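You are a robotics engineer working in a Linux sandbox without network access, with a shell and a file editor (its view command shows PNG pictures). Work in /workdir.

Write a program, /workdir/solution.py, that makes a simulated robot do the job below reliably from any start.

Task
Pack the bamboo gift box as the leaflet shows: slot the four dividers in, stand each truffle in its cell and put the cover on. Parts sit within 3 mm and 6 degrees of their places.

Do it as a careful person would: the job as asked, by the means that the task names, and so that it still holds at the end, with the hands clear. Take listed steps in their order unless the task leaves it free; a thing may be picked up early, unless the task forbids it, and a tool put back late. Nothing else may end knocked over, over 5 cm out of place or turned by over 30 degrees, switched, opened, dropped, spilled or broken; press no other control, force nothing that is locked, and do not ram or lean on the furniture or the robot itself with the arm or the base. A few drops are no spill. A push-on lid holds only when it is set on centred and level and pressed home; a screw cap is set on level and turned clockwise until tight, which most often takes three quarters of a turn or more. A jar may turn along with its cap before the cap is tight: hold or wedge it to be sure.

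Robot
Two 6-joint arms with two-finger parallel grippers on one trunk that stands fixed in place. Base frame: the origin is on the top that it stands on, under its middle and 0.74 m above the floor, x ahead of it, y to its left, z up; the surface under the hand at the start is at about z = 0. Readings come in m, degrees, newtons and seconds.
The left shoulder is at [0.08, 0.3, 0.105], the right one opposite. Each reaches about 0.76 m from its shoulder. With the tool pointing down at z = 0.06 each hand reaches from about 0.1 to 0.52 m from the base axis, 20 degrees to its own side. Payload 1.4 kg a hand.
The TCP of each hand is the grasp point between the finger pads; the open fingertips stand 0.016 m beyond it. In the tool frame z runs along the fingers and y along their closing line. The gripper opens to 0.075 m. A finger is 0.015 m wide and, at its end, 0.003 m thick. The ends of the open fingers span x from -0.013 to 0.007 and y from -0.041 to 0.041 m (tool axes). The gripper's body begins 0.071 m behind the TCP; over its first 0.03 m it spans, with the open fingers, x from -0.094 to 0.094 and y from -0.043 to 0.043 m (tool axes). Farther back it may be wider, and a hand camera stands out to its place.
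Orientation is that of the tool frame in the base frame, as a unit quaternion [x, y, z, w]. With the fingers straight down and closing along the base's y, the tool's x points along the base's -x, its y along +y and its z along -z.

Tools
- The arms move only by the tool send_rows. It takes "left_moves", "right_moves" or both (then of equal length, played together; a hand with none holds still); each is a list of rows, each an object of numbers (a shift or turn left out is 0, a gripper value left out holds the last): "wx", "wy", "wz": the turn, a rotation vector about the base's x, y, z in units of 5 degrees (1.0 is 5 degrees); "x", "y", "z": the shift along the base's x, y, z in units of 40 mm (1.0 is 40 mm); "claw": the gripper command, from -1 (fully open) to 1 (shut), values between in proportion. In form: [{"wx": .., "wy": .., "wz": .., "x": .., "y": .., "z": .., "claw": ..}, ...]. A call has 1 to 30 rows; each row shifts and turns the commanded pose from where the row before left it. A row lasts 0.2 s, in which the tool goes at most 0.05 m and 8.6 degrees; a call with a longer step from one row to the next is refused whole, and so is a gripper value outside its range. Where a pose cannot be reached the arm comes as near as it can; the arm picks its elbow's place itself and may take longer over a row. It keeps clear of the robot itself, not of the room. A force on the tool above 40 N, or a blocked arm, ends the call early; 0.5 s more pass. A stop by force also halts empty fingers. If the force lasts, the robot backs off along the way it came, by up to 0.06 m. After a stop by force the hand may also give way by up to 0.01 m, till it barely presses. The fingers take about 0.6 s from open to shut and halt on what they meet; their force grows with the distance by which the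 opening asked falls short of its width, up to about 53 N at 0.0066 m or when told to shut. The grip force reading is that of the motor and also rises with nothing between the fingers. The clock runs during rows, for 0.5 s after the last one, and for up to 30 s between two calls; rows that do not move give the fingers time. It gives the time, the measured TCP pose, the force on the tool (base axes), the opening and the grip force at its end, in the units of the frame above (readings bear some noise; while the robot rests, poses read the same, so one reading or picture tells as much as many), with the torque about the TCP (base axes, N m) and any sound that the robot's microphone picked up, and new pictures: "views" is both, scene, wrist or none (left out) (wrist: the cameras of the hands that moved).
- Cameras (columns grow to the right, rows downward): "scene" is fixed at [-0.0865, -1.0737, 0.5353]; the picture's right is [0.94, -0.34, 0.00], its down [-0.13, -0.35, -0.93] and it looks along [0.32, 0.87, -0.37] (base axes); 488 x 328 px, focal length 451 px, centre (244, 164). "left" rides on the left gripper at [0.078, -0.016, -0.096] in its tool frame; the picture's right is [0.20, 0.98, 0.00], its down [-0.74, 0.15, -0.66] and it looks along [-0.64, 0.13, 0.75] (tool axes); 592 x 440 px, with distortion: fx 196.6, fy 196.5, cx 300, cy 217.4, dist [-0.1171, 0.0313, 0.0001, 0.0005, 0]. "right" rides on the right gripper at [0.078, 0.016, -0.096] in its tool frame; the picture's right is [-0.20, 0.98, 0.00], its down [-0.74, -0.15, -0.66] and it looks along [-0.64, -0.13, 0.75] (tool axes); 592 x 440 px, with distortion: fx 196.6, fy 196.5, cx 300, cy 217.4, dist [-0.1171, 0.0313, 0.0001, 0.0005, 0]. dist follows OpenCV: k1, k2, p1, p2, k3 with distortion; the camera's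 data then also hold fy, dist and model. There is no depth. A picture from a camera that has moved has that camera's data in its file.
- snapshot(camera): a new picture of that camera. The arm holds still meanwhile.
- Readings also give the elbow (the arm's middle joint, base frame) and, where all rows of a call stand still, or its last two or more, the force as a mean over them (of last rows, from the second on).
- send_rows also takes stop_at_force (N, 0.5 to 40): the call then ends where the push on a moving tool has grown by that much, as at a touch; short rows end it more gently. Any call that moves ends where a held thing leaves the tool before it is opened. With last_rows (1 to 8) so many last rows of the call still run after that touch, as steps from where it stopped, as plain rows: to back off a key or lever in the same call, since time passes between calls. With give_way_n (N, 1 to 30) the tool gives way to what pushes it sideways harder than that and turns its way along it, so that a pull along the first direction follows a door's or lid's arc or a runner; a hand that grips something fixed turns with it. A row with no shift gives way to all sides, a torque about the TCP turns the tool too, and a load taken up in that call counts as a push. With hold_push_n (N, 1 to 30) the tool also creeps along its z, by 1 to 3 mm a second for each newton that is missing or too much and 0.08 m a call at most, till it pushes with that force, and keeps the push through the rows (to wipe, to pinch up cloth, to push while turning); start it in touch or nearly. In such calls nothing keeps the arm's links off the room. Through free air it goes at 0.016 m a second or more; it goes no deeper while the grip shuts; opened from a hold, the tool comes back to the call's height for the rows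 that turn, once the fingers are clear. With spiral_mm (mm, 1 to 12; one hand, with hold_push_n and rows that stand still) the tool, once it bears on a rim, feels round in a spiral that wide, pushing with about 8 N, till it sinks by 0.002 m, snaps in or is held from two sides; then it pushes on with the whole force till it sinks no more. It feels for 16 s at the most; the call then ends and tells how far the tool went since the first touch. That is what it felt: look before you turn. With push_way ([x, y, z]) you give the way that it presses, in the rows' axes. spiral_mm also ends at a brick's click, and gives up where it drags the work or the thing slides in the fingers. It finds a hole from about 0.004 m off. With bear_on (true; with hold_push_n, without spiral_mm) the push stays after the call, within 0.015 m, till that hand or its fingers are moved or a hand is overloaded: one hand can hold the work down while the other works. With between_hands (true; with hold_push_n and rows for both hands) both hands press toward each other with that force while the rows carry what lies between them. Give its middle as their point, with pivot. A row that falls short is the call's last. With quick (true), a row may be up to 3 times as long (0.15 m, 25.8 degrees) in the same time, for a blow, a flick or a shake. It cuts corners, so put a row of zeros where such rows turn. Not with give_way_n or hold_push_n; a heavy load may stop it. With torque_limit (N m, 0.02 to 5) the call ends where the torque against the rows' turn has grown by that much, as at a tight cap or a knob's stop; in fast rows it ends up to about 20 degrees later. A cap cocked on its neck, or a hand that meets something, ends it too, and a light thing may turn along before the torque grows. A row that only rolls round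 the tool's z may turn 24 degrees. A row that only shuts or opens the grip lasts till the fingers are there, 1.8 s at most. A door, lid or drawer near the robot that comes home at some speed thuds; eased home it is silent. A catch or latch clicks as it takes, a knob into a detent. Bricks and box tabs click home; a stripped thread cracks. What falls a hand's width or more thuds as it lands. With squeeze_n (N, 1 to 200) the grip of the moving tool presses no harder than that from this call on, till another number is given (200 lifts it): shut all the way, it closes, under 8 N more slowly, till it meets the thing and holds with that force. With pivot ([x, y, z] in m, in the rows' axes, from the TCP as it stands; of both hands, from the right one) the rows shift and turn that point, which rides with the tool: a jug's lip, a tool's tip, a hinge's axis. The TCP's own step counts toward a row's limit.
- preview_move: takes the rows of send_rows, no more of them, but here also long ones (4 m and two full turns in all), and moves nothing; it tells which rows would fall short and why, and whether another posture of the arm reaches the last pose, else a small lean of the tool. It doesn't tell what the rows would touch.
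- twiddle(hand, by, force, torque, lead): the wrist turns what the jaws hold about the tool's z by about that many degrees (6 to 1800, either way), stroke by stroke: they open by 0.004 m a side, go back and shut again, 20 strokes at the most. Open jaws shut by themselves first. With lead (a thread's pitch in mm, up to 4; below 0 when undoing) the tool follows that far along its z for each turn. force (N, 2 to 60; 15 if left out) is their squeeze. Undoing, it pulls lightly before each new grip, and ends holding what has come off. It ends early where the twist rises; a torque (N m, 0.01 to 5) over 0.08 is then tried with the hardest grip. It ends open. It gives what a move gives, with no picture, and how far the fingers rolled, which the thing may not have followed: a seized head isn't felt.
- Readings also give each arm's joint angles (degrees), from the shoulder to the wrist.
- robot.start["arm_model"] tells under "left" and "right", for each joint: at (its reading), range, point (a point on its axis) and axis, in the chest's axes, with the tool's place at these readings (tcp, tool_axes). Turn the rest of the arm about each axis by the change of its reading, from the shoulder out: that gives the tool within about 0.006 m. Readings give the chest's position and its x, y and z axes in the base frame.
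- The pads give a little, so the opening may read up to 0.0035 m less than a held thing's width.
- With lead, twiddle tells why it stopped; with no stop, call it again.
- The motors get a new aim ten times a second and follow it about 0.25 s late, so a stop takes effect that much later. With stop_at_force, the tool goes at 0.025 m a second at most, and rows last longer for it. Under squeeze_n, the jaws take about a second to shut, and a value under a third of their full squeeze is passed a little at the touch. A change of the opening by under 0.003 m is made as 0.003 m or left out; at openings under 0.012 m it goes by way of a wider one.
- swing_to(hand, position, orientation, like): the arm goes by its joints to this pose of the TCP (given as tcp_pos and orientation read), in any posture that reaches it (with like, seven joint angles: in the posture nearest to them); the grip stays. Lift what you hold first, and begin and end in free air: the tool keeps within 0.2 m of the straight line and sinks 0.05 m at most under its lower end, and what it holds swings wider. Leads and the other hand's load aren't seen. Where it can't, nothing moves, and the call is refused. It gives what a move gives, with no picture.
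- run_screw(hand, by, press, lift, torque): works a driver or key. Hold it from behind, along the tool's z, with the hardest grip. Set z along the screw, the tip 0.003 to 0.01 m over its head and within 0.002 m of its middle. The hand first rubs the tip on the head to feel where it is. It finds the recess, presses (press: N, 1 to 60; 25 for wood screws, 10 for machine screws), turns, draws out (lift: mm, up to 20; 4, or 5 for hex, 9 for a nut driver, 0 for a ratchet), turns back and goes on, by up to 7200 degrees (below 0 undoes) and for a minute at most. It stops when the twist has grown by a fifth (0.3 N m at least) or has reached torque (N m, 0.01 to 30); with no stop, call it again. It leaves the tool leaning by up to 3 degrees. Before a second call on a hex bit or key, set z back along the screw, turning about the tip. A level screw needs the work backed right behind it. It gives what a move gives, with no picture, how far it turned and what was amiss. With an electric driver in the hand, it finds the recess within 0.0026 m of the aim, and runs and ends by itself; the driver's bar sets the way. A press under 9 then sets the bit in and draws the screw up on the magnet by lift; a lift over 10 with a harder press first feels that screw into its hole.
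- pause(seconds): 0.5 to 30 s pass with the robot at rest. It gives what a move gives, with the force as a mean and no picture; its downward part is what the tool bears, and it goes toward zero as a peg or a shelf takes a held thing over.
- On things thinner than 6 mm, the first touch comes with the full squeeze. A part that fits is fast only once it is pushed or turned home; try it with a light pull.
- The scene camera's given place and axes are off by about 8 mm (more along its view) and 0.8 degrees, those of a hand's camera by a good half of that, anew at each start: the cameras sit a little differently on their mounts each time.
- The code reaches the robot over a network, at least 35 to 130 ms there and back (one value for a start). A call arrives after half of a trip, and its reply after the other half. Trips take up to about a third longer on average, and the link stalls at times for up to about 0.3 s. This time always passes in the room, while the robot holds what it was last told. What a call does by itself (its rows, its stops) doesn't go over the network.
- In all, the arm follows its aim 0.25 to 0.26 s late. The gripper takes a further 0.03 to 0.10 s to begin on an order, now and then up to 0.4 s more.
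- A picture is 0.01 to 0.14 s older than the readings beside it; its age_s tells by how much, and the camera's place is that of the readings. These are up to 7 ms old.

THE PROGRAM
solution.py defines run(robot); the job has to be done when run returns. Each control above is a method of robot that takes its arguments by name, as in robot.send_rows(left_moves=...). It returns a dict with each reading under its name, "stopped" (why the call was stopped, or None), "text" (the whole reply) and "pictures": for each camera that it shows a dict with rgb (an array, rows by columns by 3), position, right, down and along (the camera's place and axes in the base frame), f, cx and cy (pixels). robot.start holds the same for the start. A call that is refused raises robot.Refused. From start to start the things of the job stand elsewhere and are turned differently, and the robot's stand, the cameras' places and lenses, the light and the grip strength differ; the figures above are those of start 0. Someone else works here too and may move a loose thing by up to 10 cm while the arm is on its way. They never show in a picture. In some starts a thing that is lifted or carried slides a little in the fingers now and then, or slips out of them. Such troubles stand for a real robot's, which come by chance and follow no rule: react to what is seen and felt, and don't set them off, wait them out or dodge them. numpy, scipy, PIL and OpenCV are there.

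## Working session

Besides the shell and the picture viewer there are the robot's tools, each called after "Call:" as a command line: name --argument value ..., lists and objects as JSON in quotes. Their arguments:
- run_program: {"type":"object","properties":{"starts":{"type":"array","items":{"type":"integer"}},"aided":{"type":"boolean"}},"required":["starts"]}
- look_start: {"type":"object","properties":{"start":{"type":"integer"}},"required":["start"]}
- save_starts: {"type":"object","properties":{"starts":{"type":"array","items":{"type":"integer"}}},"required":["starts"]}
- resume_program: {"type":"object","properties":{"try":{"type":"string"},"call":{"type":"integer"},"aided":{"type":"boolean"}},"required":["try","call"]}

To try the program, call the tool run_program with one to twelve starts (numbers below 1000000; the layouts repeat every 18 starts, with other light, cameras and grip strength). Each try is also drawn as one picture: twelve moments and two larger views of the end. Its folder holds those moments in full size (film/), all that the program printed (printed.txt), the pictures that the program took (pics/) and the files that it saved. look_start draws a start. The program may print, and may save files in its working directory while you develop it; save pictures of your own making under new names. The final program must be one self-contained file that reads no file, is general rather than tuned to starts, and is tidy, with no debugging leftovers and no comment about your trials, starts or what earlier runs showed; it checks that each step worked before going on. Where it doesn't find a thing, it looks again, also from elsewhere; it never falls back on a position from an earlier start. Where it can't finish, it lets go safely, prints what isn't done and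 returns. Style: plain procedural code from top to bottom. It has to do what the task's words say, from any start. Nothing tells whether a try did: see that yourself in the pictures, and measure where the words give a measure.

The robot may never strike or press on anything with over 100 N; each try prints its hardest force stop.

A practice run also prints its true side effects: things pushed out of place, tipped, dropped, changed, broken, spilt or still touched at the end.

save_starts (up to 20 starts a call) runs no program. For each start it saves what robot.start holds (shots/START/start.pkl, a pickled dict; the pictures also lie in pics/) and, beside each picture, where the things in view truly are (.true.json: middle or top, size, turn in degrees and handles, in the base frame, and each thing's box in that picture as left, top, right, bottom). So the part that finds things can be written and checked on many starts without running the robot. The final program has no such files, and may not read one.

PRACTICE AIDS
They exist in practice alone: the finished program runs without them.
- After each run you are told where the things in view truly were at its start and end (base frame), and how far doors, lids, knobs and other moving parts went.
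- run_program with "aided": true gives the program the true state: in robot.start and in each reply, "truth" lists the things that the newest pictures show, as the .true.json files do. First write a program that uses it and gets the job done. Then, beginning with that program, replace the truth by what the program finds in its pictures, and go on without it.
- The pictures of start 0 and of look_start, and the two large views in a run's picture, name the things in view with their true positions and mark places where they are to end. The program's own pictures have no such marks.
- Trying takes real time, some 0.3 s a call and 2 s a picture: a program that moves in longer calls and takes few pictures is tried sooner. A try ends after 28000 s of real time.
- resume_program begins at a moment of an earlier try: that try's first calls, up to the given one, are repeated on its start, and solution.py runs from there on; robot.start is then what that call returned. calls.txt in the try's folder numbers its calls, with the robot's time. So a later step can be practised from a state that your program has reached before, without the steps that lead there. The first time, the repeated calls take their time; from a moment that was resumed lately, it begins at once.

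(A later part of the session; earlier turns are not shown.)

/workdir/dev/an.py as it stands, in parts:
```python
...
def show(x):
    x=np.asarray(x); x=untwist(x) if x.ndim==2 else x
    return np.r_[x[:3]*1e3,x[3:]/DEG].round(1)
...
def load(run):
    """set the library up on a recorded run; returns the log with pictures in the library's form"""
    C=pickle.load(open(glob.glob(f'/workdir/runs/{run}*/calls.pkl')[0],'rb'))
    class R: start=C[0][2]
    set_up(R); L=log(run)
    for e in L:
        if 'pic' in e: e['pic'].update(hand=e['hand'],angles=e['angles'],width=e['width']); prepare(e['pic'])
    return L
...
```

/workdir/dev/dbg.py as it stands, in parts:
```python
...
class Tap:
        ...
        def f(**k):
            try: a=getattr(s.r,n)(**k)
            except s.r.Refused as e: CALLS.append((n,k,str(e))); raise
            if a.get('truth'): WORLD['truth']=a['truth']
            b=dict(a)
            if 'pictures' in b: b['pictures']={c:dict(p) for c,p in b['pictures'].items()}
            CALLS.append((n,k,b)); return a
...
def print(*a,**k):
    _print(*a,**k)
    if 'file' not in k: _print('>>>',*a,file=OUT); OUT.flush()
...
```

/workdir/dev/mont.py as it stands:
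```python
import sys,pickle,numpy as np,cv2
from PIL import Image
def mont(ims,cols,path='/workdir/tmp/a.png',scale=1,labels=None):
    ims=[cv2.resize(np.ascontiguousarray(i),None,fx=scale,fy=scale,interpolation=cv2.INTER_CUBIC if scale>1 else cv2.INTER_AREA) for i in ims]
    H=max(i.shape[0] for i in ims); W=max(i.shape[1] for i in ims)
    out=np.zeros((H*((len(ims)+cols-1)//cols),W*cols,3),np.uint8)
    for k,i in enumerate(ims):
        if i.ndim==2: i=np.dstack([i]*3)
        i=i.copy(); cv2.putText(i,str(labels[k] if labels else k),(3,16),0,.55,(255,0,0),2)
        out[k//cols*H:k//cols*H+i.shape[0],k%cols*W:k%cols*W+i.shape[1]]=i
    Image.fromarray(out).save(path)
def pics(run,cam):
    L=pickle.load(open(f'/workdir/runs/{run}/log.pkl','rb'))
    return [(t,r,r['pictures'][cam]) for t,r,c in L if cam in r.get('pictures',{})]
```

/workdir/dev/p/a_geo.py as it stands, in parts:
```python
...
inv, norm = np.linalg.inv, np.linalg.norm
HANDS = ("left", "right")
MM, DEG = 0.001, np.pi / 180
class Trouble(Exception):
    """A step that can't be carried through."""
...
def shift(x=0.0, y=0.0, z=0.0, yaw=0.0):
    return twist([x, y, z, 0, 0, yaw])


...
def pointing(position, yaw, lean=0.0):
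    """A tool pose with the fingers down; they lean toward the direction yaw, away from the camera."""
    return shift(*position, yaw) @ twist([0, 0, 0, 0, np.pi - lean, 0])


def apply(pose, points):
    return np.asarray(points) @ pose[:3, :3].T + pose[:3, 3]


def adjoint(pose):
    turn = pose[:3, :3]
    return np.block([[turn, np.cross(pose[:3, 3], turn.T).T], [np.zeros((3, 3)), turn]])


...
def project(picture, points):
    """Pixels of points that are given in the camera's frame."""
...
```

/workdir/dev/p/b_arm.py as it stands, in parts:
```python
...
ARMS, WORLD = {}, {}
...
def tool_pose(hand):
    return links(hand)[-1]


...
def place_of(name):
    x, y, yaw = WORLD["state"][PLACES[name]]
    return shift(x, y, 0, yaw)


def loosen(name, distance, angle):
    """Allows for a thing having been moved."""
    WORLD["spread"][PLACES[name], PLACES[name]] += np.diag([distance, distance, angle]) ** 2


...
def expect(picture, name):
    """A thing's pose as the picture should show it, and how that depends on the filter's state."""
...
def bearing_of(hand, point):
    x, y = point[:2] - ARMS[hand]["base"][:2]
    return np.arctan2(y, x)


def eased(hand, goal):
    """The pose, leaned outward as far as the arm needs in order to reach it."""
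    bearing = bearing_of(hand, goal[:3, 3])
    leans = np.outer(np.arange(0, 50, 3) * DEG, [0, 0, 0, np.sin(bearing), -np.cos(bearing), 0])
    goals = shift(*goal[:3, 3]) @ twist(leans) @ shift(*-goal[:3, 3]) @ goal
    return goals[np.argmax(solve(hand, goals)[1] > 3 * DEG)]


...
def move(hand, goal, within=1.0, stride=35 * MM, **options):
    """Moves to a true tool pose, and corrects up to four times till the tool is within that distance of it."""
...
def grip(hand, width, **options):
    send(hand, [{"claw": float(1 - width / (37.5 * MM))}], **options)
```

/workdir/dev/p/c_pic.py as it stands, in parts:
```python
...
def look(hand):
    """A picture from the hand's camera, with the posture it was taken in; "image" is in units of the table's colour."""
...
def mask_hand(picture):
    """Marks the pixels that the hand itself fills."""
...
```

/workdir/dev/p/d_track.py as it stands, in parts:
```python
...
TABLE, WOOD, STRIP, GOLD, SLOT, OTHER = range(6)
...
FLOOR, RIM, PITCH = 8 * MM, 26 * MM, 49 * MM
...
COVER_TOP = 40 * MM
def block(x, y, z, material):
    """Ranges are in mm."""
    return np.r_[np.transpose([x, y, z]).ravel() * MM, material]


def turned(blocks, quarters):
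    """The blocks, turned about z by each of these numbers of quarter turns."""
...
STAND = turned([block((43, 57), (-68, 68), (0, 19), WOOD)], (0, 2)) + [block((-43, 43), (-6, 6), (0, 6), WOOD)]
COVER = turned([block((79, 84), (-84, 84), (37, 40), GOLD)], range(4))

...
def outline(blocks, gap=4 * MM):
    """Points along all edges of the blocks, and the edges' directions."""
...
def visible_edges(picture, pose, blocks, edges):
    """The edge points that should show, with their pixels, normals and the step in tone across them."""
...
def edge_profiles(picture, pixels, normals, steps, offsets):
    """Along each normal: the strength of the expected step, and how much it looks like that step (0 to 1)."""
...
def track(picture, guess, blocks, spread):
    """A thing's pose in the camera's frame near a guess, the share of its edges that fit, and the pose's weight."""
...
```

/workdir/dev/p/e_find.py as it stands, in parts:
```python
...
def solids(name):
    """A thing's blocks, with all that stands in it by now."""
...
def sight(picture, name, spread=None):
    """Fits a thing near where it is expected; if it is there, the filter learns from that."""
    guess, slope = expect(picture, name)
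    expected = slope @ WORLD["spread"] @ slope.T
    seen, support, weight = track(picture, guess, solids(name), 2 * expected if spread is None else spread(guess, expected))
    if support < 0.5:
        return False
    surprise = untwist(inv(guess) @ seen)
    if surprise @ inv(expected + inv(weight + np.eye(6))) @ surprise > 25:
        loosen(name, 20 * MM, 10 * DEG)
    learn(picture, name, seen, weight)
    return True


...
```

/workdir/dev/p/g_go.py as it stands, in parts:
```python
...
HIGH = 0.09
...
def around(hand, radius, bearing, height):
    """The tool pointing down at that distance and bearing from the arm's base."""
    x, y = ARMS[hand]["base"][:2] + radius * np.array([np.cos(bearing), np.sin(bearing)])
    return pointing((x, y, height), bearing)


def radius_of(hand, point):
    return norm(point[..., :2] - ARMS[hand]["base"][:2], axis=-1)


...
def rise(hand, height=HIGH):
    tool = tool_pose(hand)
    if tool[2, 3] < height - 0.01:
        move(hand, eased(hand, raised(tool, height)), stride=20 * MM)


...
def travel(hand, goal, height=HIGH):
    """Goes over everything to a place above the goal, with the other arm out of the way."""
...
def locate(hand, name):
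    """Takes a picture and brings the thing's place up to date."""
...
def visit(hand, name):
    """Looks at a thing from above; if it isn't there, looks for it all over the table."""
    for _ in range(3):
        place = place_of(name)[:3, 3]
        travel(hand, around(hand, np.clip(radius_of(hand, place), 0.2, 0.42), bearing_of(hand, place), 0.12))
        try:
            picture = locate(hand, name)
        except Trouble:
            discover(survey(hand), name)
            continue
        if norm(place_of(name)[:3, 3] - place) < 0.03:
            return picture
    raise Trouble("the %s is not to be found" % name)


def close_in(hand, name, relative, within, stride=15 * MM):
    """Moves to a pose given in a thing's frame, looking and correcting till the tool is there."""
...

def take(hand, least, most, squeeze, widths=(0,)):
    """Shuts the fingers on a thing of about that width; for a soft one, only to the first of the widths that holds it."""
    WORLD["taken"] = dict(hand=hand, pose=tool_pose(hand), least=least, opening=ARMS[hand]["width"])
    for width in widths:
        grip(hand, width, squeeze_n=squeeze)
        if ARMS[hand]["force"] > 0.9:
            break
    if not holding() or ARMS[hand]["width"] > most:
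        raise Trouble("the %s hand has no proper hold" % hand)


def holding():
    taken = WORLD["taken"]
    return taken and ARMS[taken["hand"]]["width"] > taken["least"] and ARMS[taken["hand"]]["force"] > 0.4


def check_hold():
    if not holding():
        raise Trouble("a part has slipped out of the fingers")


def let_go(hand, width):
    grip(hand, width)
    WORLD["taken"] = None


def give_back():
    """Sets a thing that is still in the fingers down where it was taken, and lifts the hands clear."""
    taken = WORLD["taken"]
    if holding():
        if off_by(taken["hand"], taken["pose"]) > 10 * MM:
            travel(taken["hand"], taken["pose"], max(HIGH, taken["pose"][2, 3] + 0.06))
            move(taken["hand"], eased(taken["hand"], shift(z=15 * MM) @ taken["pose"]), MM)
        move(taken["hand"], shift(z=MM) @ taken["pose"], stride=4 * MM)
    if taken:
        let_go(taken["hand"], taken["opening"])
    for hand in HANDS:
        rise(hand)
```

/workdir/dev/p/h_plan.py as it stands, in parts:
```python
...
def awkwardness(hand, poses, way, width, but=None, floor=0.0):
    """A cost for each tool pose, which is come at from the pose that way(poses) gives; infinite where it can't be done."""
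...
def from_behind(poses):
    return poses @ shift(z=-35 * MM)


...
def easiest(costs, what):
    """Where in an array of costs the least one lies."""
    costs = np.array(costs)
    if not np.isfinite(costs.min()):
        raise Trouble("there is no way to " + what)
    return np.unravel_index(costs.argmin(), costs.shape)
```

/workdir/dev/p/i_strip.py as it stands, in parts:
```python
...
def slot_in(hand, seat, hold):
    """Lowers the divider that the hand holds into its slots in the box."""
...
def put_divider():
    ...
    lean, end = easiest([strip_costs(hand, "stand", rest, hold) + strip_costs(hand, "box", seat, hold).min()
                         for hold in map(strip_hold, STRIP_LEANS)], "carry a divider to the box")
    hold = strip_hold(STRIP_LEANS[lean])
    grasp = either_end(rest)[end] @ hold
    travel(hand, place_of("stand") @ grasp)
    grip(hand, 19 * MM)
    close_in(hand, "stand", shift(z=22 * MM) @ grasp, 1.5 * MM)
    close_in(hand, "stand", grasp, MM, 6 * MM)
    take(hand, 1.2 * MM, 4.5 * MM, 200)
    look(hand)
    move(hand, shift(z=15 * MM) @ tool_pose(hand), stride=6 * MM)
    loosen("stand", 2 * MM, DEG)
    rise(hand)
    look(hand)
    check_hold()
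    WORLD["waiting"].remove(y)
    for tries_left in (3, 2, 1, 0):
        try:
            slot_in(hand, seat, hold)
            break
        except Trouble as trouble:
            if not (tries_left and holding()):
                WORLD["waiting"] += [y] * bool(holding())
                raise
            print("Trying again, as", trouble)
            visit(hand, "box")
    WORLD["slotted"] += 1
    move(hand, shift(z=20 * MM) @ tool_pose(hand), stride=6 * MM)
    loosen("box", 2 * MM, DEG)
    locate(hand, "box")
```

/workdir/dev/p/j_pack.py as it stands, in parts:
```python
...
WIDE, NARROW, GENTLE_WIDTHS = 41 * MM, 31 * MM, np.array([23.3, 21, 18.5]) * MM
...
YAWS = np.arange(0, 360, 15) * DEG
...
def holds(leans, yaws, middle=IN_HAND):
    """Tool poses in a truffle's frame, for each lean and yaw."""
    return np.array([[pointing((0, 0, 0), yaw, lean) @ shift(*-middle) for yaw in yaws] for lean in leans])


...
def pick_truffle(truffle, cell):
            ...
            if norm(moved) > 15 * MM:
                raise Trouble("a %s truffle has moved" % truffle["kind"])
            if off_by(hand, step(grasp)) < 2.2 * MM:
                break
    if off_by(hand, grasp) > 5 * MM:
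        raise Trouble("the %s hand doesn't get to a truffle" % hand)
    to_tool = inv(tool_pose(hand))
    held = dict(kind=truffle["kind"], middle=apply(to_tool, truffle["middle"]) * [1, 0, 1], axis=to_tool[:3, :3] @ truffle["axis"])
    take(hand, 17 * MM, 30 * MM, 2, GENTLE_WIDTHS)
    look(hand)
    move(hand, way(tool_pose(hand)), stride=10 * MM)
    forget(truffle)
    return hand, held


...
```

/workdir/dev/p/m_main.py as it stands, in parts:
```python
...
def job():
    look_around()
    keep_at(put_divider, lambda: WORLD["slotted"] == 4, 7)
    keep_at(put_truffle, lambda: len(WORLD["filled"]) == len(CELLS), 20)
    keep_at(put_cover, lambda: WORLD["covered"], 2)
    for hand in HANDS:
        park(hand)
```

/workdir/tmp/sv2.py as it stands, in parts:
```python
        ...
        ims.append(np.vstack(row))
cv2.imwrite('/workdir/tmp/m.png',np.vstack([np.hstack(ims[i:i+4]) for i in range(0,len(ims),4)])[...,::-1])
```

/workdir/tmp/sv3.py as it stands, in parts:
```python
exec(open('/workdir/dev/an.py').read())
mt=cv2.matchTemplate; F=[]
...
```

```bash
cd /workdir; grep -A60 -m1 "visit\|travel" runs/024_start0/trace.txt >/dev/null; tail -22 runs/024_start0/trace.txt | cut -c1-170; echo; tail -62 runs/024_start7/trace.txt | cut -c1-170 | sed -E 's/ +/ /g'
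```

```text
   track n4 pic0 sup 0.75 innov [ 2.3 -2.1 -2.1  0.1  0.2  1.4]
   track n4 pic1 sup 0.67 innov [-0.4  0.   0.4  0.1 -0.1  0.1]
t60.4 c31 park right x1 to [ 220.8 -491.5  120. ] miss [ 1.8 -0.6 -1.4  0.   0.2 -0.1] F[-2.7, 2.3, -1.4] w75.1  
t64.8 c32 travel left x1 to [343.1  40.4 120. ] miss [-0.9  1.6  0.9 -0.5 -0.  -0.5] F[-2.9, 2.5, 0.0] w75.1  
   track n13 pic14 sup 0.84 innov [-0.8  0.2  0.2 -0.   0.  -0.1]
t67.8 c34 travel left x1 to [479.4 323.6 120. ] miss [ 1.   0.6 -2.5  0.2 -0.1  0.9] F[-8.0, 0.1, -2.4] w75.1  
   track n4 pic15 sup 0.70 innov [-0.5 -0.5 -0.2  0.  -0.  -0.2]
t70.2 c36 travel left x1 to [576.2 337.3 110. ] miss [-1.8 -0.  -0.2  0.2  0.1  0.2] F[2.0, -2.1, 2.0] w75.1  
t71.1 c37 grip left 41 -> 41.1 force 0.2
t76.4 c42 close_in left x5 to [576.2 337.3  92.6] miss [-2.3  1.2 -2.4 -0.4 -0.6  0.1] F[-4.4, -0.7, -2.4] w41.1  
   track n4 pic16 sup 0.65 innov [ 0.7 -2.6  1.1 -0.1 -0.7  0.2]
t78.5 c45 close_in left x2 to [576.4 336.6  92.6] miss [-0.9  0.1 -1.5  0.1 -0.2  0. ] F[3.2, 0.7, -1.4] w41.1  
   track n4 pic17 sup 0.63 innov [ 0.4 -1.6  1.  -0.1 -0.4 -0.2]
t81.7 c48 close_in left x2 to [589.7 330.9  60.6] miss [ 0.7 -0.2 -0.2 -0.   0.2 -0.1] F[5.4, 0.4, 1.9] w41.1  
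   track n4 pic18 sup 0.49 innov [ 0.5 -0.9 -0.1 -0.1 -0.1 -0. ]
   track n4 pic18 sup 0.49 innov [ 0.5  0.6 -0.1 -0.1 -0.1  1.2]
   track n4 pic18 sup 0.36 innov [-6.4  0.6 -0.1 -0.1  0.   0.8]
   track n4 pic18 sup 0.30 innov [ 1.2 -1.6 -0.1 -0.  -0.   1.2]
>>> Trouble: the cover is not to be seen
t83.6 c50 rise left x1 to [590.5 330.2  90. ] miss [ 2.3 -0.5  2.4  0.2  0.5 -0.2] F[-9.7, -0.6, -2.2] w41.1  
>>> GAVE UP there was too much trouble
>>> done 0 0 False

t12.3 c8 travel left x1 to [ 77.4 100.8 130. ] miss [ 3.9 -1.3 0.7 -0.1 1. 0.2] F[0.7, -2.9, 1.3] w74.9 
t14.9 c10 travel left x1 to [208.6 166.2 130. ] miss [-1. -0.5 -0.1 0.3 -0.2 -0.5] F[-0.8, -1.0, -0.1] w74.9 
t17.6 c12 travel left x1 to [259.2 317.4 130. ] miss [-0.1 -0.9 -0.3 0.3 0.2 -0.1] F[2.3, 0.0, 1.0] w74.9 
t20.3 c14 park left x1 to [220.7 491.5 120. ] miss [ 0.9 -0.4 0.4 0.2 0.1 -0.1] F[-2.1, -2.1, -1.7] w74.9 
t22.6 c15 travel right x1 to [ 422.5 -469. 130. ] miss [-0.2 -1.8 0.6 0.2 -0.1 -0.2] F[-5.7, 3.1, -2.9] w74.9 
t24.8 c17 travel right x1 to [ 458.5 -265.1 130. ] miss [ 2.4 -1.6 0.5 0.3 0.4 0.2] F[-3.9, -0.5, -0.1] w74.9 
t27.1 c19 travel right x1 to [387.7 -70.6 130. ] miss [-4. -0. -2.1 0.1 -1. -0.4] F[1.1, 0.9, 0.2] w74.9 
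t29.6 c21 travel right x1 to [229. 62.5 130. ] miss [ 1. -0.3 -0.7 0.1 0.5 0.2] F[-0.7, -1.5, -2.8] w74.9 
t32.1 c23 travel right x1 to [ 109.2 -116.5 130. ] miss [ 2. -0.2 -1.1 0.2 0.6 -0.5] F[0.6, 2.7, 0.5] w74.9 
t34.6 c25 travel right x1 to [ 215.6 -191. 130. ] miss [-1.5 1.4 0.3 -0.3 -0.3 0.7] F[1.7, 1.8, 1.7] w74.9 
t37.1 c27 travel right x1 to [ 249.3 -316.6 130. ] miss [ 0.6 1.1 0.5 -0.5 0.1 0.2] F[-3.4, 0.6, -0.9] w74.9 
t39.8 c29 travel right x1 to [ 182.1 -445.5 130. ] miss [-0.8 0.2 0.3 -0.2 -0.1 0.3] F[0.8, -1.3, -0.2] w74.9 
 track n13 pic3 sup 0.85 innov [ 10.4 2.6 -10. -2.7 1.4 -2.5]
 track n13 pic4 sup 0.88 innov [-0.6 -0.2 -1.5 0.4 0.4 0.2]
 track n13 pic5 sup 0.72 innov [ 2.2 -1.8 -2.3 0.7 -0. 0.1]
 track n13 pic9 sup 0.91 innov [ 1. 6. 10.7 3.4 0.9 -4.5]
 track n13 pic8 sup 0.81 innov [-1.3 -1.4 -2.7 -0.4 0.2 0.1]
 track n7 pic5 sup 0.86 innov [ 0.6 0.6 0.4 0.1 -0. -0.6]
 track n7 pic4 sup 0.85 innov [ 0.5 1.5 0.5 0.2 -0.1 0.2]
 track n4 pic0 sup 0.79 innov [ 0.1 1.3 0.6 -0.3 -0.3 1.2]
 track n4 pic1 sup 0.74 innov [-0.1 -2.5 0.8 0.2 -0.1 0.2]
 track n4 pic4 sup 0.78 innov [-1.9 -2.9 -1. -0.1 0.1 0.2]
t61.5 c31 park right x1 to [ 220.7 -491.5 120. ] miss [ 2.2 0.6 0.4 -0.3 0.3 -0. ] F[-2.0, 3.2, -1.6] w74.9 
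t65.6 c32 travel left x1 to [227.5 144.9 120. ] miss [-0.1 2.3 -0.2 -0.5 -0.1 0.6] F[2.5, -2.0, 1.7] w74.9 
 track n13 pic14 sup 0.81 innov [-0.3 -1.1 0.2 -0.2 0.1 -0.1]
t69.5 c34 travel left x1 to [446.8 385. 120. ] miss [ 0. -2.3 1.3 0.2 -0.2 -0.6] F[-7.7, -1.9, -2.8] w74.9 
 track n4 pic15 sup 0.85 innov [-0.9 -0.8 0.5 -0. 0.1 -0. ]
t74.0 c36 travel left x1 to [446.4 385. 110. ] miss [ 0.6 -0.4 -0.5 0. 0.1 0.2] F[6.6, 0.1, 2.7] w74.9 
t75.1 c37 grip left 41 -> 41.0 force 0.0
t76.1 c38 close_in left x1 to [446.4 385. 97. ] miss [0.1 0. 1.1 0.1 0. 0.2] F[5.9, 1.6, 1.5] w41.0 
 track n4 pic16 sup 0.74 innov [ 6.1 2.5 0.4 -0. -0.3 -0.1]
t77.5 c40 close_in left x1 to [446.8 384.7 97. ] miss [-0.2 1.3 1.7 -0.1 -0.1 0.2] F[-7.9, -0.8, -2.1] w41.0 
 track n4 pic17 sup 0.72 innov [-0.1 -0.8 -0.7 -0.2 0.1 -0.1]
t81.1 c43 close_in left x2 to [446.7 384.5 62. ] miss [-0.4 0.1 0.3 0.1 -0.2 0.1] F[-0.3, 0.8, 1.6] w41.0 
 track n4 pic18 sup 0.86 innov [ 0.5 -0.1 -0.1 -0.2 0.2 -0.2]
t83.2 c45 grip left 0 -> 22.3 force 21.6
t85.1 c47 rise left x1 to [446.3 385.4 122. ] miss [ 0.2 0.3 -0.5 -0.2 0.2 -0.1] F[-6.9, -0.9, -3.7] w22.3 
t86.7 c49 put_cover left x1 to [382.2 371.2 122. ] miss [ 1.6 -0.2 -2.1 -0.3 0. -0.3] F[5.0, 1.3, 0.4] w22.3 
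 track n4 pic21 sup 0.74 innov [ 0.6 -0.1 -0.1 -0. 0.6 -0.3]
t89.9 c51 travel left x1 to [226.1 144.8 122. ] miss [ 2.4 0.4 -0.1 -0.5 0.2 -0.8] F[4.6, -2.7, -0.6] w22.3 
 track n13 pic22 sup 0.55 innov [ 0. 0.1 0.6 -0.1 -0. 0. ]
 track n4 pic22 sup 0.81 innov [-0.1 0.1 0. -0. 0.1 -0. ]
t91.5 c53 close_in left x1 to [225.9 144.9 112.1] miss [ 0.3 -0.6 -0.6 0.1 0.3 -0. ] F[2.4, -2.6, -0.7] w22.3 
 track n13 pic23 sup 0.59 innov [ 0.4 0.2 0.5 -0.1 -0. 0.1]
 track n4 pic23 sup 0.83 innov [-0. 0. -0. 0. -0. -0.]
t93.3 c55 close_in left x1 to [226. 145.1 100.1] miss [-0.1 0. 0.5 -0. 0.3 -0.1] F[0.4, -0.2, -0.6] w22.3 
 track n13 pic24 sup 0.64 innov [ 0.2 -0.3 0. -0.1 0. 0. ]
 track n4 pic24 sup 0.79 innov [-0. 0. 0.1 0.1 0.1 0. ]
t95.0 c57 close_in left x1 to [226. 145.1 92. ] miss [-0.1 -0.1 0.2 0.1 0.2 -0. ] F[-0.4, 1.1, -0.5] w22.3 
 track n13 pic25 sup 0.69 innov [-0.2 -0.2 0.2 -0.1 0.1 -0. ]
 track n4 pic25 sup 0.86 innov [ 0. 0. -0.1 -0. -0.1 -0. ]
t98.7 c61 close_in left x3 to [226. 145.1 91. ] miss [-0.2 -0.6 -0.1 0. -0.1 0.1] F[-1.2, 1.5, -5.0] w22.3 
 track n13 pic26 sup 0.67 innov [-0.4 0.5 0.3 -0.1 0.1 0.1]
 track n4 pic26 sup 0.86 innov [ 0. 0. -0. 0. -0. 0.]
t100.4 c63 put_cover left x1 to [225.8 145.4 83.1] miss [-0.5 0.7 -0.4 0.1 -0.1 -0.2] F[1.6, -1.4, -0.9] w22.3 
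t101.8 c65 put_cover left x1 to [225.8 145.4 76.1] miss [ 0.2 0.3 0.3 0.2 0.1 -0.1] F[-0.4, 1.2, -1.2] w22.3 
t103.3 c67 put_cover left x1 to [225.8 145.4 70.1] miss [ 0.3 -0.1 0. 0.1 0.1 0. ] F[-0.8, -0.4, -0.3] w22.3 
t104.6 c69 grip left 41 -> 41.3 force 0.0
t106.3 c70 put_cover left x1 to [225.8 145.5 104.9] miss [-1.2 -0.2 0.3 0. -0.4 -0.1] F[-0.8, -0.4, -3.1] w41.3 
t107.5 c72 rise left x1 to [225. 146.7 122. ] miss [-0.4 0.8 0.1 -0.1 -0.1 -0.2] F[-0.3, -0.4, -2.8] w41.3 
t111.6 c73 park left x1 to [220.7 491.5 120. ] miss [ 1.4 -0.8 0.7 0.4 -0.1 0.3] F[-1.7, 0.1, -0.5] w41.3 
>>> done 0 0 True
```

View /workdir/runs/024_start7/film.png

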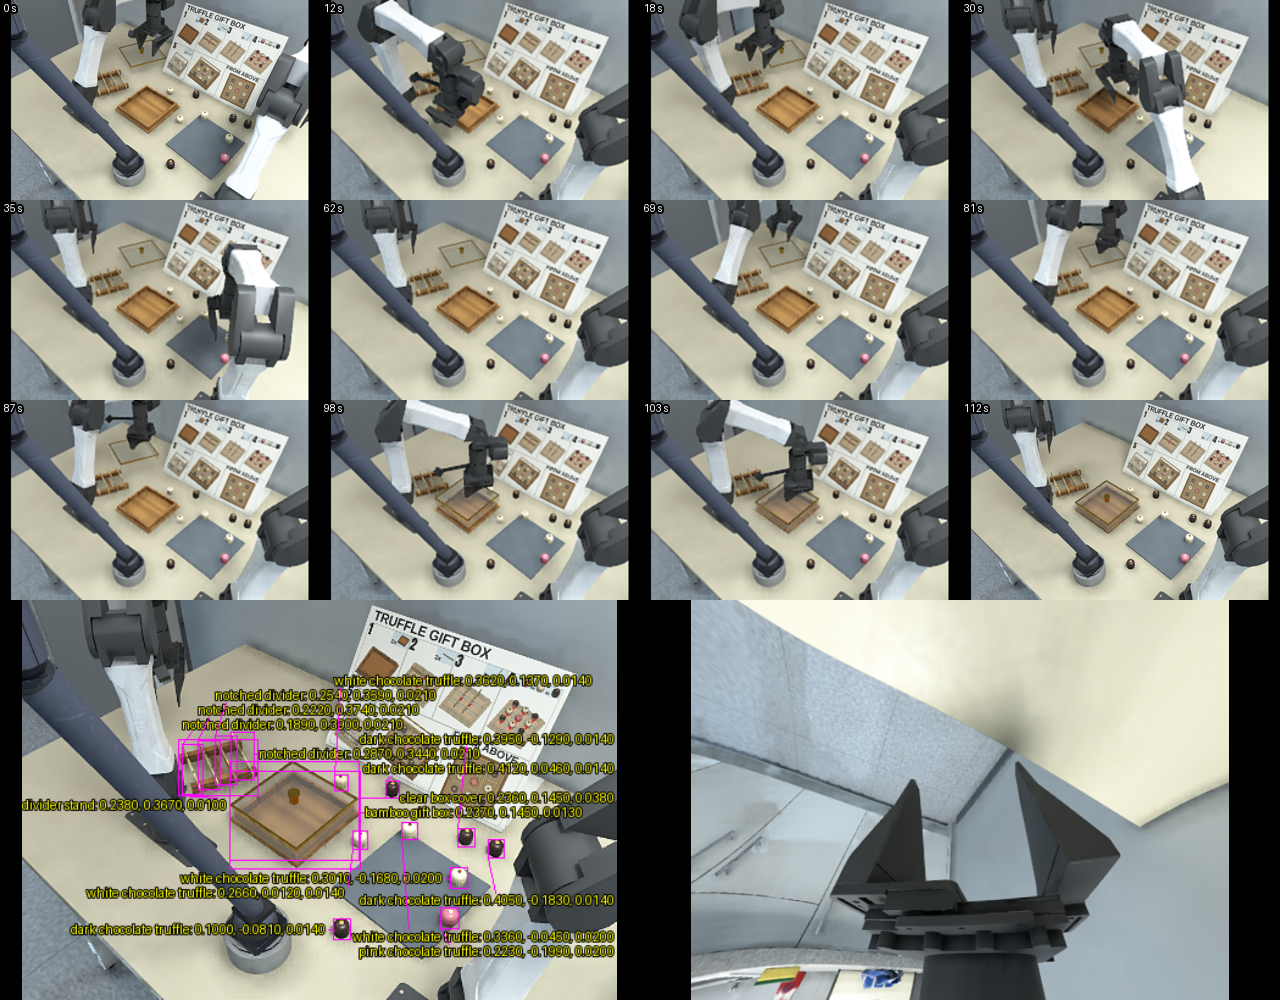

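```bash
cd /workdir; cat > tmp/ov.py <<'E'
# overlay of a model: RUN name pics...
exec(open('/workdir/dev/an.py').read())
ims=[]
for a in sys.argv[1:]:
    run,name,ks=a.split(':'); L=load(run)
    for k in map(int,ks.split(',')):
        e=L[k]; p=e['pic']; ARMS[e['hand']]['eye']=e['eye']; mask_hand(p); WORLD['state']=e['state']; WORLD.update(e['world'])
        loosen(name,.0007,.005); g,sl=expect(p,name); B=np.array(solids(name))
        seen,sup,_=track(p,g,B,2*sl@WORLD['spread']@sl.T)
        pts,pix,nrm,st=visible_edges(p,seen,B,outline(B)); off=np.arange(-1,1.1,.25); q=edge_profiles(p,pix,nrm,st,off)[1].max(1)
        im=np.ascontiguousarray(cv2.resize(p['rgb'][0:330,90:510],None,fx=1.5,fy=1.5,interpolation=cv2.INTER_CUBIC))
        for (u,v),w in zip(pix,q): cv2.circle(im,(int((u-90+.5)*1.5),int((v+.5)*1.5)),1,(0,160,0) if w>.4 else (255,0,0),-1)
        cv2.putText(im,f"{k} {e['tag']} sup {sup:.2f}",(4,14),0,.5,(255,0,0)); ims.append(im)
while len(ims)%2: ims.append(ims[0]*0)
cv2.imwrite('/workdir/tmp/m.png',np.vstack([np.hstack(ims[i:i+2]) for i in range(0,len(ims),2)])[...,::-1])
E
python tmp/ov.py 024_start0:cover:17,18 024_start7:cover:18 024_start7:box:22
```

```text
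(no output)
```

View /workdir/tmp/m.png

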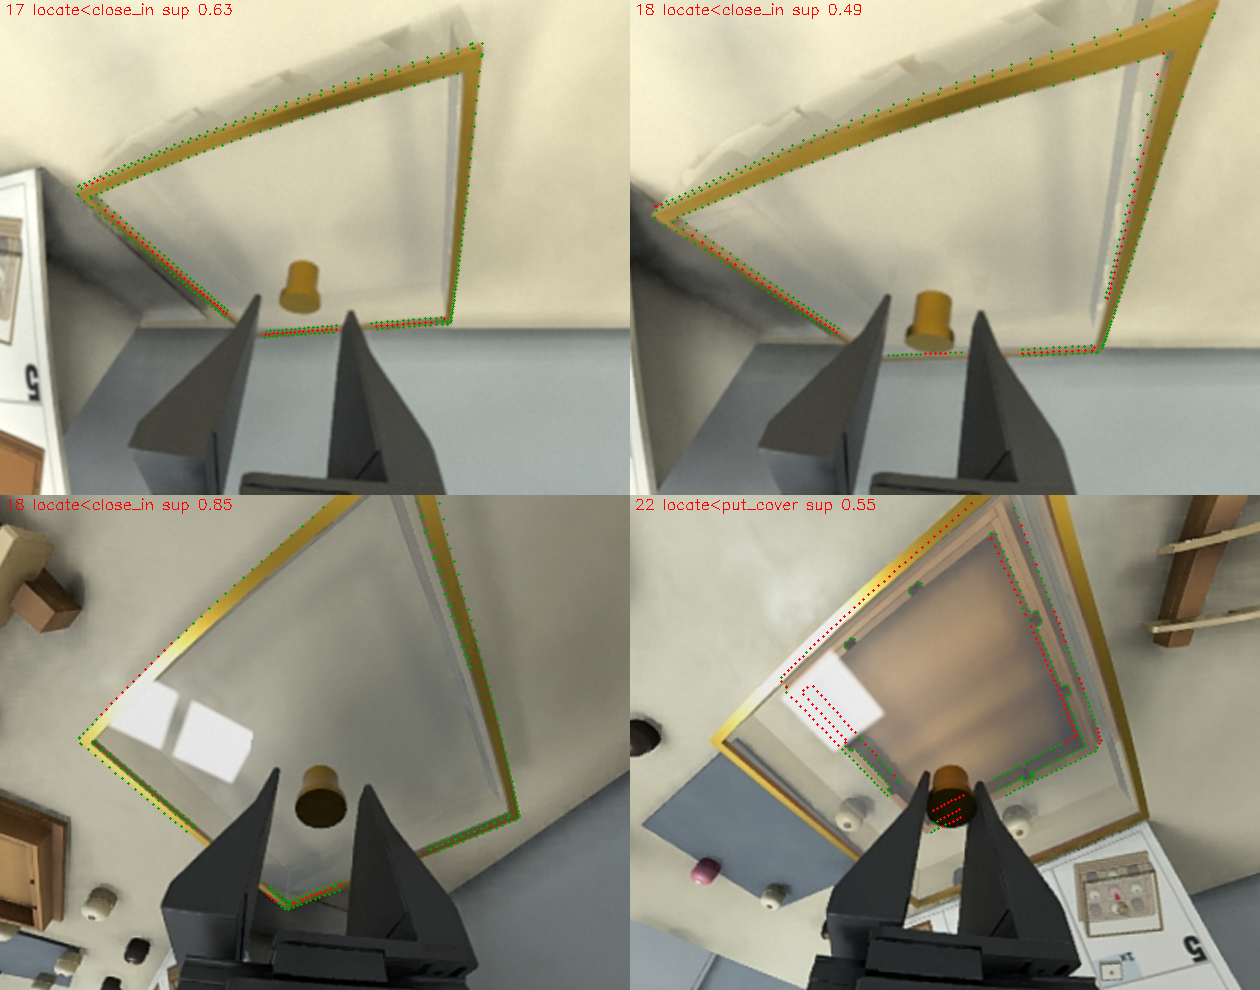

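```bash
cd /workdir; cat > tmp/cf.py <<'E'
exec(open('/workdir/dev/an.py').read())
import itertools
S=[]
for run,ks in (('024_start0',(15,16,17,18)),('024_start7',(15,16,17,18)),('024_start1',(15,16))):
    L=load(run)
    for k in ks:
        if k>=len(L): continue
        e=L[k]; p=e['pic']; ARMS[e['hand']]['eye']=e['eye']; mask_hand(p); WORLD['state']=e['state']; WORLD.update(e['world'])
        loosen('cover',.0007,.005); g,sl=expect(p,'cover'); sp=2*sl@WORLD['spread']@sl.T
        seen,sup,_=track(p,g,COVER,sp)
        if sup>.4: S.append((p,seen,sp,g))
def ev(a):
    o,i,t=a; B=turned([block((i,o),(-o,o),(40-t,40),GOLD)],range(4)); R=[track(p,s,B,sp) for p,s,sp,g in S]
    return a,np.array([r[1] for r in R]),np.mean([show(inv(x[3])@r[0])[2] for r,x in zip(R,S)])
from multiprocessing import Pool
with Pool(2) as P:
    R=P.map(ev,[(84,i,t) for i in (77,78,79,80,81) for t in (.3,1,2,3,4)])
for a,s,dz in sorted(R,key=lambda r:-r[1].mean())[:8]: print(a,round(s.mean(),3),(s*100).astype(int),round(dz,1))
E
time python tmp/cf.py
```

```text
(84, 80, 0.3) 0.903 [100 100 100 100 100  73  73  74  92] 0.0
(84, 80, 1) 0.893 [ 96 100 100  91 100  66  60  89  99] 0.1
(84, 79, 1) 0.889 [100 100 100  95 100  51  64  89  99] 0.1
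(84, 78, 1) 0.878 [ 92  99  99  97  98  60  53  88 100] 0.5
(84, 81, 1) 0.873 [ 93 100 100  89 100  45  69  89  99] 0.1
(84, 79, 2) 0.822 [100  75  77  56  98  70  75  86 100] -0.1
(84, 79, 0.3) 0.808 [100  77  80 100  90  61  65  66  84] 0.1
(84, 78, 2) 0.798 [ 92  78  79  50  97  61  74  84 100] 0.3
real	0m31.898s
user	0m56.981s
sys	0m0.323s
```

```bash
cd /workdir; cat >> tmp/cf.py <<'E'
E
sed -i '/^from multiprocessing/,$d' tmp/cf.py; cat >> tmp/cf.py <<'E'
from scipy.optimize import minimize
# joint fit by edge strength, with rim edges as plain lines
def resid(o,i,t):
    B=np.array(turned([block((i,o),(-o,o),(40-t,40),GOLD)],range(4))); out=[]
    for p,s,sp,g in S:
        pose=track(p,s,B,sp)[0]
        pts,pix,nrm,st=visible_edges(p,pose,B,outline(B)); off=np.arange(-4,4.1,.25); stg,f=edge_profiles(p,pix,nrm,st,off)
        d=off[(stg*f*np.exp(-off**2/12)).argmax(1)]; ok=f.max(1)>.6
        side=np.abs(pts[:,:2]).max(1); 
        for a,m in enumerate((side>(o-.1)*MM,side<(i+.1)*MM)):
            for b,z in enumerate((40,40-t)):
                k=m&ok&(abs(pts[:,2]/MM-z)<.01)
                ax=np.abs(pts[:,:2]).argmax(1); u=np.zeros_like(pts); u[np.arange(len(u)),ax]=np.sign(pts[np.arange(len(u)),ax])*1e-4
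                g_=((project(p,apply(pose,pts+u))-pix)*nrm).sum(1)*10
                gz=((project(p,apply(pose,pts+[0,0,1e-4]))-pix)*nrm).sum(1)*10
                out+=[(a,b,x,y,z_) for x,y,z_ in zip(d[k],g_[k],gz[k])]
    return np.array(out)
o,i,t=84,79.5,1
for _ in range(4):
    r=resid(o,i,t); A=np.c_[r[:,3]*(r[:,0]==0),r[:,3]*(r[:,0]==1),-r[:,4]*(r[:,1]==1)]
    x=least_squares(lambda x:A@x-r[:,2],np.zeros(3),loss='cauchy',f_scale=.4).x; print(len(r),o,i,t,np.median(abs(r[:,2])),x*1000); i+=x[1]-x[0]; t=max(.1,t+x[2])
E
python tmp/cf.py
```

```text
1169 84 79.5 1 0.0 [  -2.7    5.  1480.7]
1751 84 79.5076618967072 2.4806769036947722 0.0 [ 16.9 -69.7 189.7]
1875 84 79.42111118019993 2.6703698861108327 0.0 [  7.9  -6.9 122.6]
2036 84 79.4063265823006 2.7929316649082168 0.0 [ 8.2  3.6 66.1]
```

```bash
cd /workdir; sed -i '/^from scipy.optimize import minimize/,$d' tmp/cf.py; cat >> tmp/cf.py <<'E'
for name,B in dict(old=[block((79,84),(-84,84),(37,40),GOLD)],b=[block((79.4,84),(-84,84),(37.2,40),GOLD)],skirt=[block((79.4,83.9),(-83.9,83.9),(39.9,40),GOLD),block((83.9,84),(-84,84),(37.2,40),GOLD)],thin=[block((79.4,84),(-84,84),(39.5,40),GOLD)]).items():
    R=[track(p,s,turned(B,range(4)),sp) for p,s,sp,g in S]
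    print(name,(np.array([r[1] for r in R])*100).astype(int)); print(np.array([show(inv(x[3])@r[0])[:3] for r,x in zip(R,S)]).T)
E
python tmp/cf.py
```

```text
old [70 65 63 50 85 74 72 85 83]
[[-0.4  0.9  0.5  0.6 -0.9  6.1 -0.1  0.5  0.5]
 [-0.7 -2.6 -1.7 -0.9 -0.8  2.4 -0.8 -0.1 -2. ]
 [-0.2  1.   1.  -0.2  0.5  0.4 -0.8 -0.  -0.2]]
b [68 73 72 63 92 74 74 88 86]
[[-0.3  1.2  0.8  0.8 -0.9  6.1 -0.1  0.6  0.9]
 [-0.9 -2.5 -1.6 -0.8 -0.9  2.6 -0.7 -0.2 -1.9]
 [-0.6  0.8  0.7 -0.4  0.5  0.  -1.1 -0.4 -0.7]]
skirt [43 80 80 86 77 65 62 75 78]
[[-2.1  1.1  0.7  1.  -1.1  6.1 -0.3  0.4  1.1]
 [-1.2 -2.2 -1.3 -0.9 -1.1  3.  -0.9 -0.3 -2. ]
 [-1.5  1.3  1.2  0.1  0.7 -1.1 -0.6 -0.2 -0.9]]
thin [ 96 100 100 100 100  70  69  79  99]
[[-0.5  1.2  0.8  0.9 -1.1  5.9 -0.2  0.6  1. ]
 [-0.8 -2.5 -1.6 -1.  -1.1  2.4 -0.8 -0.3 -1.9]
 [-0.4  1.1  1.   0.   0.6  0.4 -0.7 -0.3 -0.7]]
```

```bash
cd /workdir/dev; cat > p/k_cover.py <<'E'
# ---------------------------------------------------------------- the cover

KNOB_GRIP, CARRY = 46 * MM, 0.125
COVER_CORNERS = np.array([(x, y, 0) for x in (-84, 84) for y in (-84, 84)]) * MM


def seats_for(hold):
    return np.array([shift(z=FLOOR, yaw=quarter * np.pi / 2) @ hold for quarter in range(4)])


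def seat_costs(hand, hold):
    return awkwardness(hand, place_of("box") @ seats_for(hold), lambda poses: shift(z=45 * MM) @ poses, 30 * MM, "cover")


def held_cover(picture, hold):
    """The tool's pose in the frame of the cover that it holds."""
    check_hold()
    eye, pivot = ARMS[picture["hand"]]["eye"], adjoint(shift(z=KNOB_GRIP + 5 * MM))
    for scale in (1, 3):
        spread = pivot @ np.diag(scale * np.r_[[3 * MM] * 3, 3 * DEG, 3 * DEG, 5 * DEG]) ** 2 @ pivot.T
        seen, support, _ = track(picture, inv(hold @ eye), COVER, spread)
        if support > 0.45:
            return inv(eye @ seen)
    raise Trouble("the cover isn't to be seen in the hand")


def lower_cover(hand, hold):
    """Lowers the cover that the hand holds over the walls of the box, watching that no corner stays behind."""
    quarter, = easiest(seat_costs(hand, hold), "reach the box with the cover")
    travel(hand, place_of("box") @ seats_for(hold)[quarter], CARRY)
    hold = held_cover(locate(hand, "box"), hold)
    for height, within in ((45, 2), (30, 1), (22, 0.7), (14, 1), (7, 2), (-0.5, 3)):
        picture = close_in(hand, "box", shift(z=height * MM) @ seats_for(hold)[quarter], within * MM, 6 * MM)
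        hold = held_cover(picture, hold)
        if height < 20 and apply(tool_pose(hand) @ inv(hold), COVER_CORNERS)[:, 2].max() > FLOOR + (height + 5) * MM:
            raise Trouble("the cover doesn't go down over the box")


def put_cover():
    hand = min(HANDS, key=lambda one: radius_of(one, place_of("cover")[:3, 3]))
    visit(hand, "cover")
    options = np.array([pointing((0, 0, KNOB_GRIP), yaw, lean * DEG) @ shift(z=-16 * MM)
                        for lean in (0, 10, 18, 24, 30, 36) for yaw in YAWS])
    costs = awkwardness(hand, place_of("cover") @ options, from_behind, WIDE, "cover", COVER_TOP)
    costs = [cost + seat_costs(hand, hold).min() if np.isfinite(cost) else cost for cost, hold in zip(costs, options)]
    hold = options[easiest(costs, "carry the cover to the box")]
    travel(hand, place_of("cover") @ from_behind(hold), 0.11)
    grip(hand, WIDE)
    close_in(hand, "cover", from_behind(hold), 2 * MM)
    close_in(hand, "cover", hold, 1.2 * MM, 6 * MM)
    take(hand, "cover", 8 * MM, 26 * MM, 25)
    look(hand)
    rise(hand, CARRY)
    hold = held_cover(look(hand), hold)
    tool, level = tool_pose(hand), place_of("cover") @ hold
    inward = around(hand, min(0.33, radius_of(hand, tool[:3, 3])), bearing_of(hand, tool[:3, 3]), CARRY)
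    move(hand, shift(*(inward - level)[:3, 3]) @ level, stride=25 * MM)
    insist(lambda: lower_cover(hand, held_cover(look(hand), hold)), hand, CARRY)
    let_go(hand, WIDE)
    WORLD["covered"] = True
    move(hand, eased(hand, from_behind(tool_pose(hand))), stride=10 * MM)
    look(hand)
    rise(hand, CARRY)
E
python - <<'E'
s=open('p/g_go.py').read()
s=s.replace('''def take(hand, least, most, squeeze, widths=(0,)):''','''def take(hand, what, least, most, squeeze, widths=(0,)):''')
s=s.replace('dict(hand=hand, pose=tool_pose(hand), least','dict(hand=hand, what=what, pose=tool_pose(hand), least')
s=s.replace('''raise Trouble("the %s hand has no proper hold" % hand)''','''raise Trouble("the %s hand has no proper hold of the %s" % (hand, what))''')
s=s.replace('''raise Trouble("a part has slipped out of the fingers")''','''raise Trouble("the %s has slipped out of the fingers" % WORLD["taken"]["what"])''')
s=s.replace('''def give_back():''','''def insist(step, hand, height=HIGH):
    """Tries a step at the box up to four times, as long as the hand holds its thing."""
    for tries_left in (3, 2, 1, 0):
        try:
            return step()
        except Trouble as trouble:
            if not (tries_left and holding()):
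                raise
            print("Trying again, as", trouble)
            rise(hand, height)
            visit(hand, "box")


def give_back():''')
s=s.replace('around(hand, np.clip(radius_of(hand, place), 0.2, 0.42), bearing_of(hand, place), 0.12))','around(hand, np.clip(radius_of(hand, place), 0.2, 0.42), bearing_of(hand, place), 0.125))')
open('p/g_go.py','w').write(s)
s=open('p/i_strip.py').read()
s=s.replace('take(hand, 1.2 * MM','take(hand, "divider", 1.2 * MM')
a=s.index('    for tries_left in'); b=s.index('    WORLD["slotted"] += 1')
s=s[:a]+'''    try:
        insist(lambda: slot_in(hand, seat, hold), hand)
    except Trouble:
        WORLD["waiting"] += [y] * bool(holding())
        raise
'''+s[b:]
open('p/i_strip.py','w').write(s)
s=open('p/j_pack.py').read()
s=s.replace('take(hand, 17 * MM','take(hand, "truffle", 17 * MM')
open('p/j_pack.py','w').write(s)
s=open('p/e_find.py').read()
s=s.replace('    if support < 0.5:\n','    if support < (0.3 if holding() and WORLD["taken"]["what"] == "cover" else 0.5):\n')
open('p/e_find.py','w').write(s)
s=open('p/d_track.py').read()
s=s.replace('block((79, 84), (-84, 84), (37, 40), GOLD)','block((79.4, 84), (-84, 84), (37.2, 40), GOLD)')
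open('p/d_track.py','w').write(s)
s=open('p/m_main.py').read()
s=s.replace('WORLD["covered"], 2)','WORLD["covered"], 4)')
open('p/m_main.py','w').write(s)
E
./mk dbg e8
```

```text
(no output)
```

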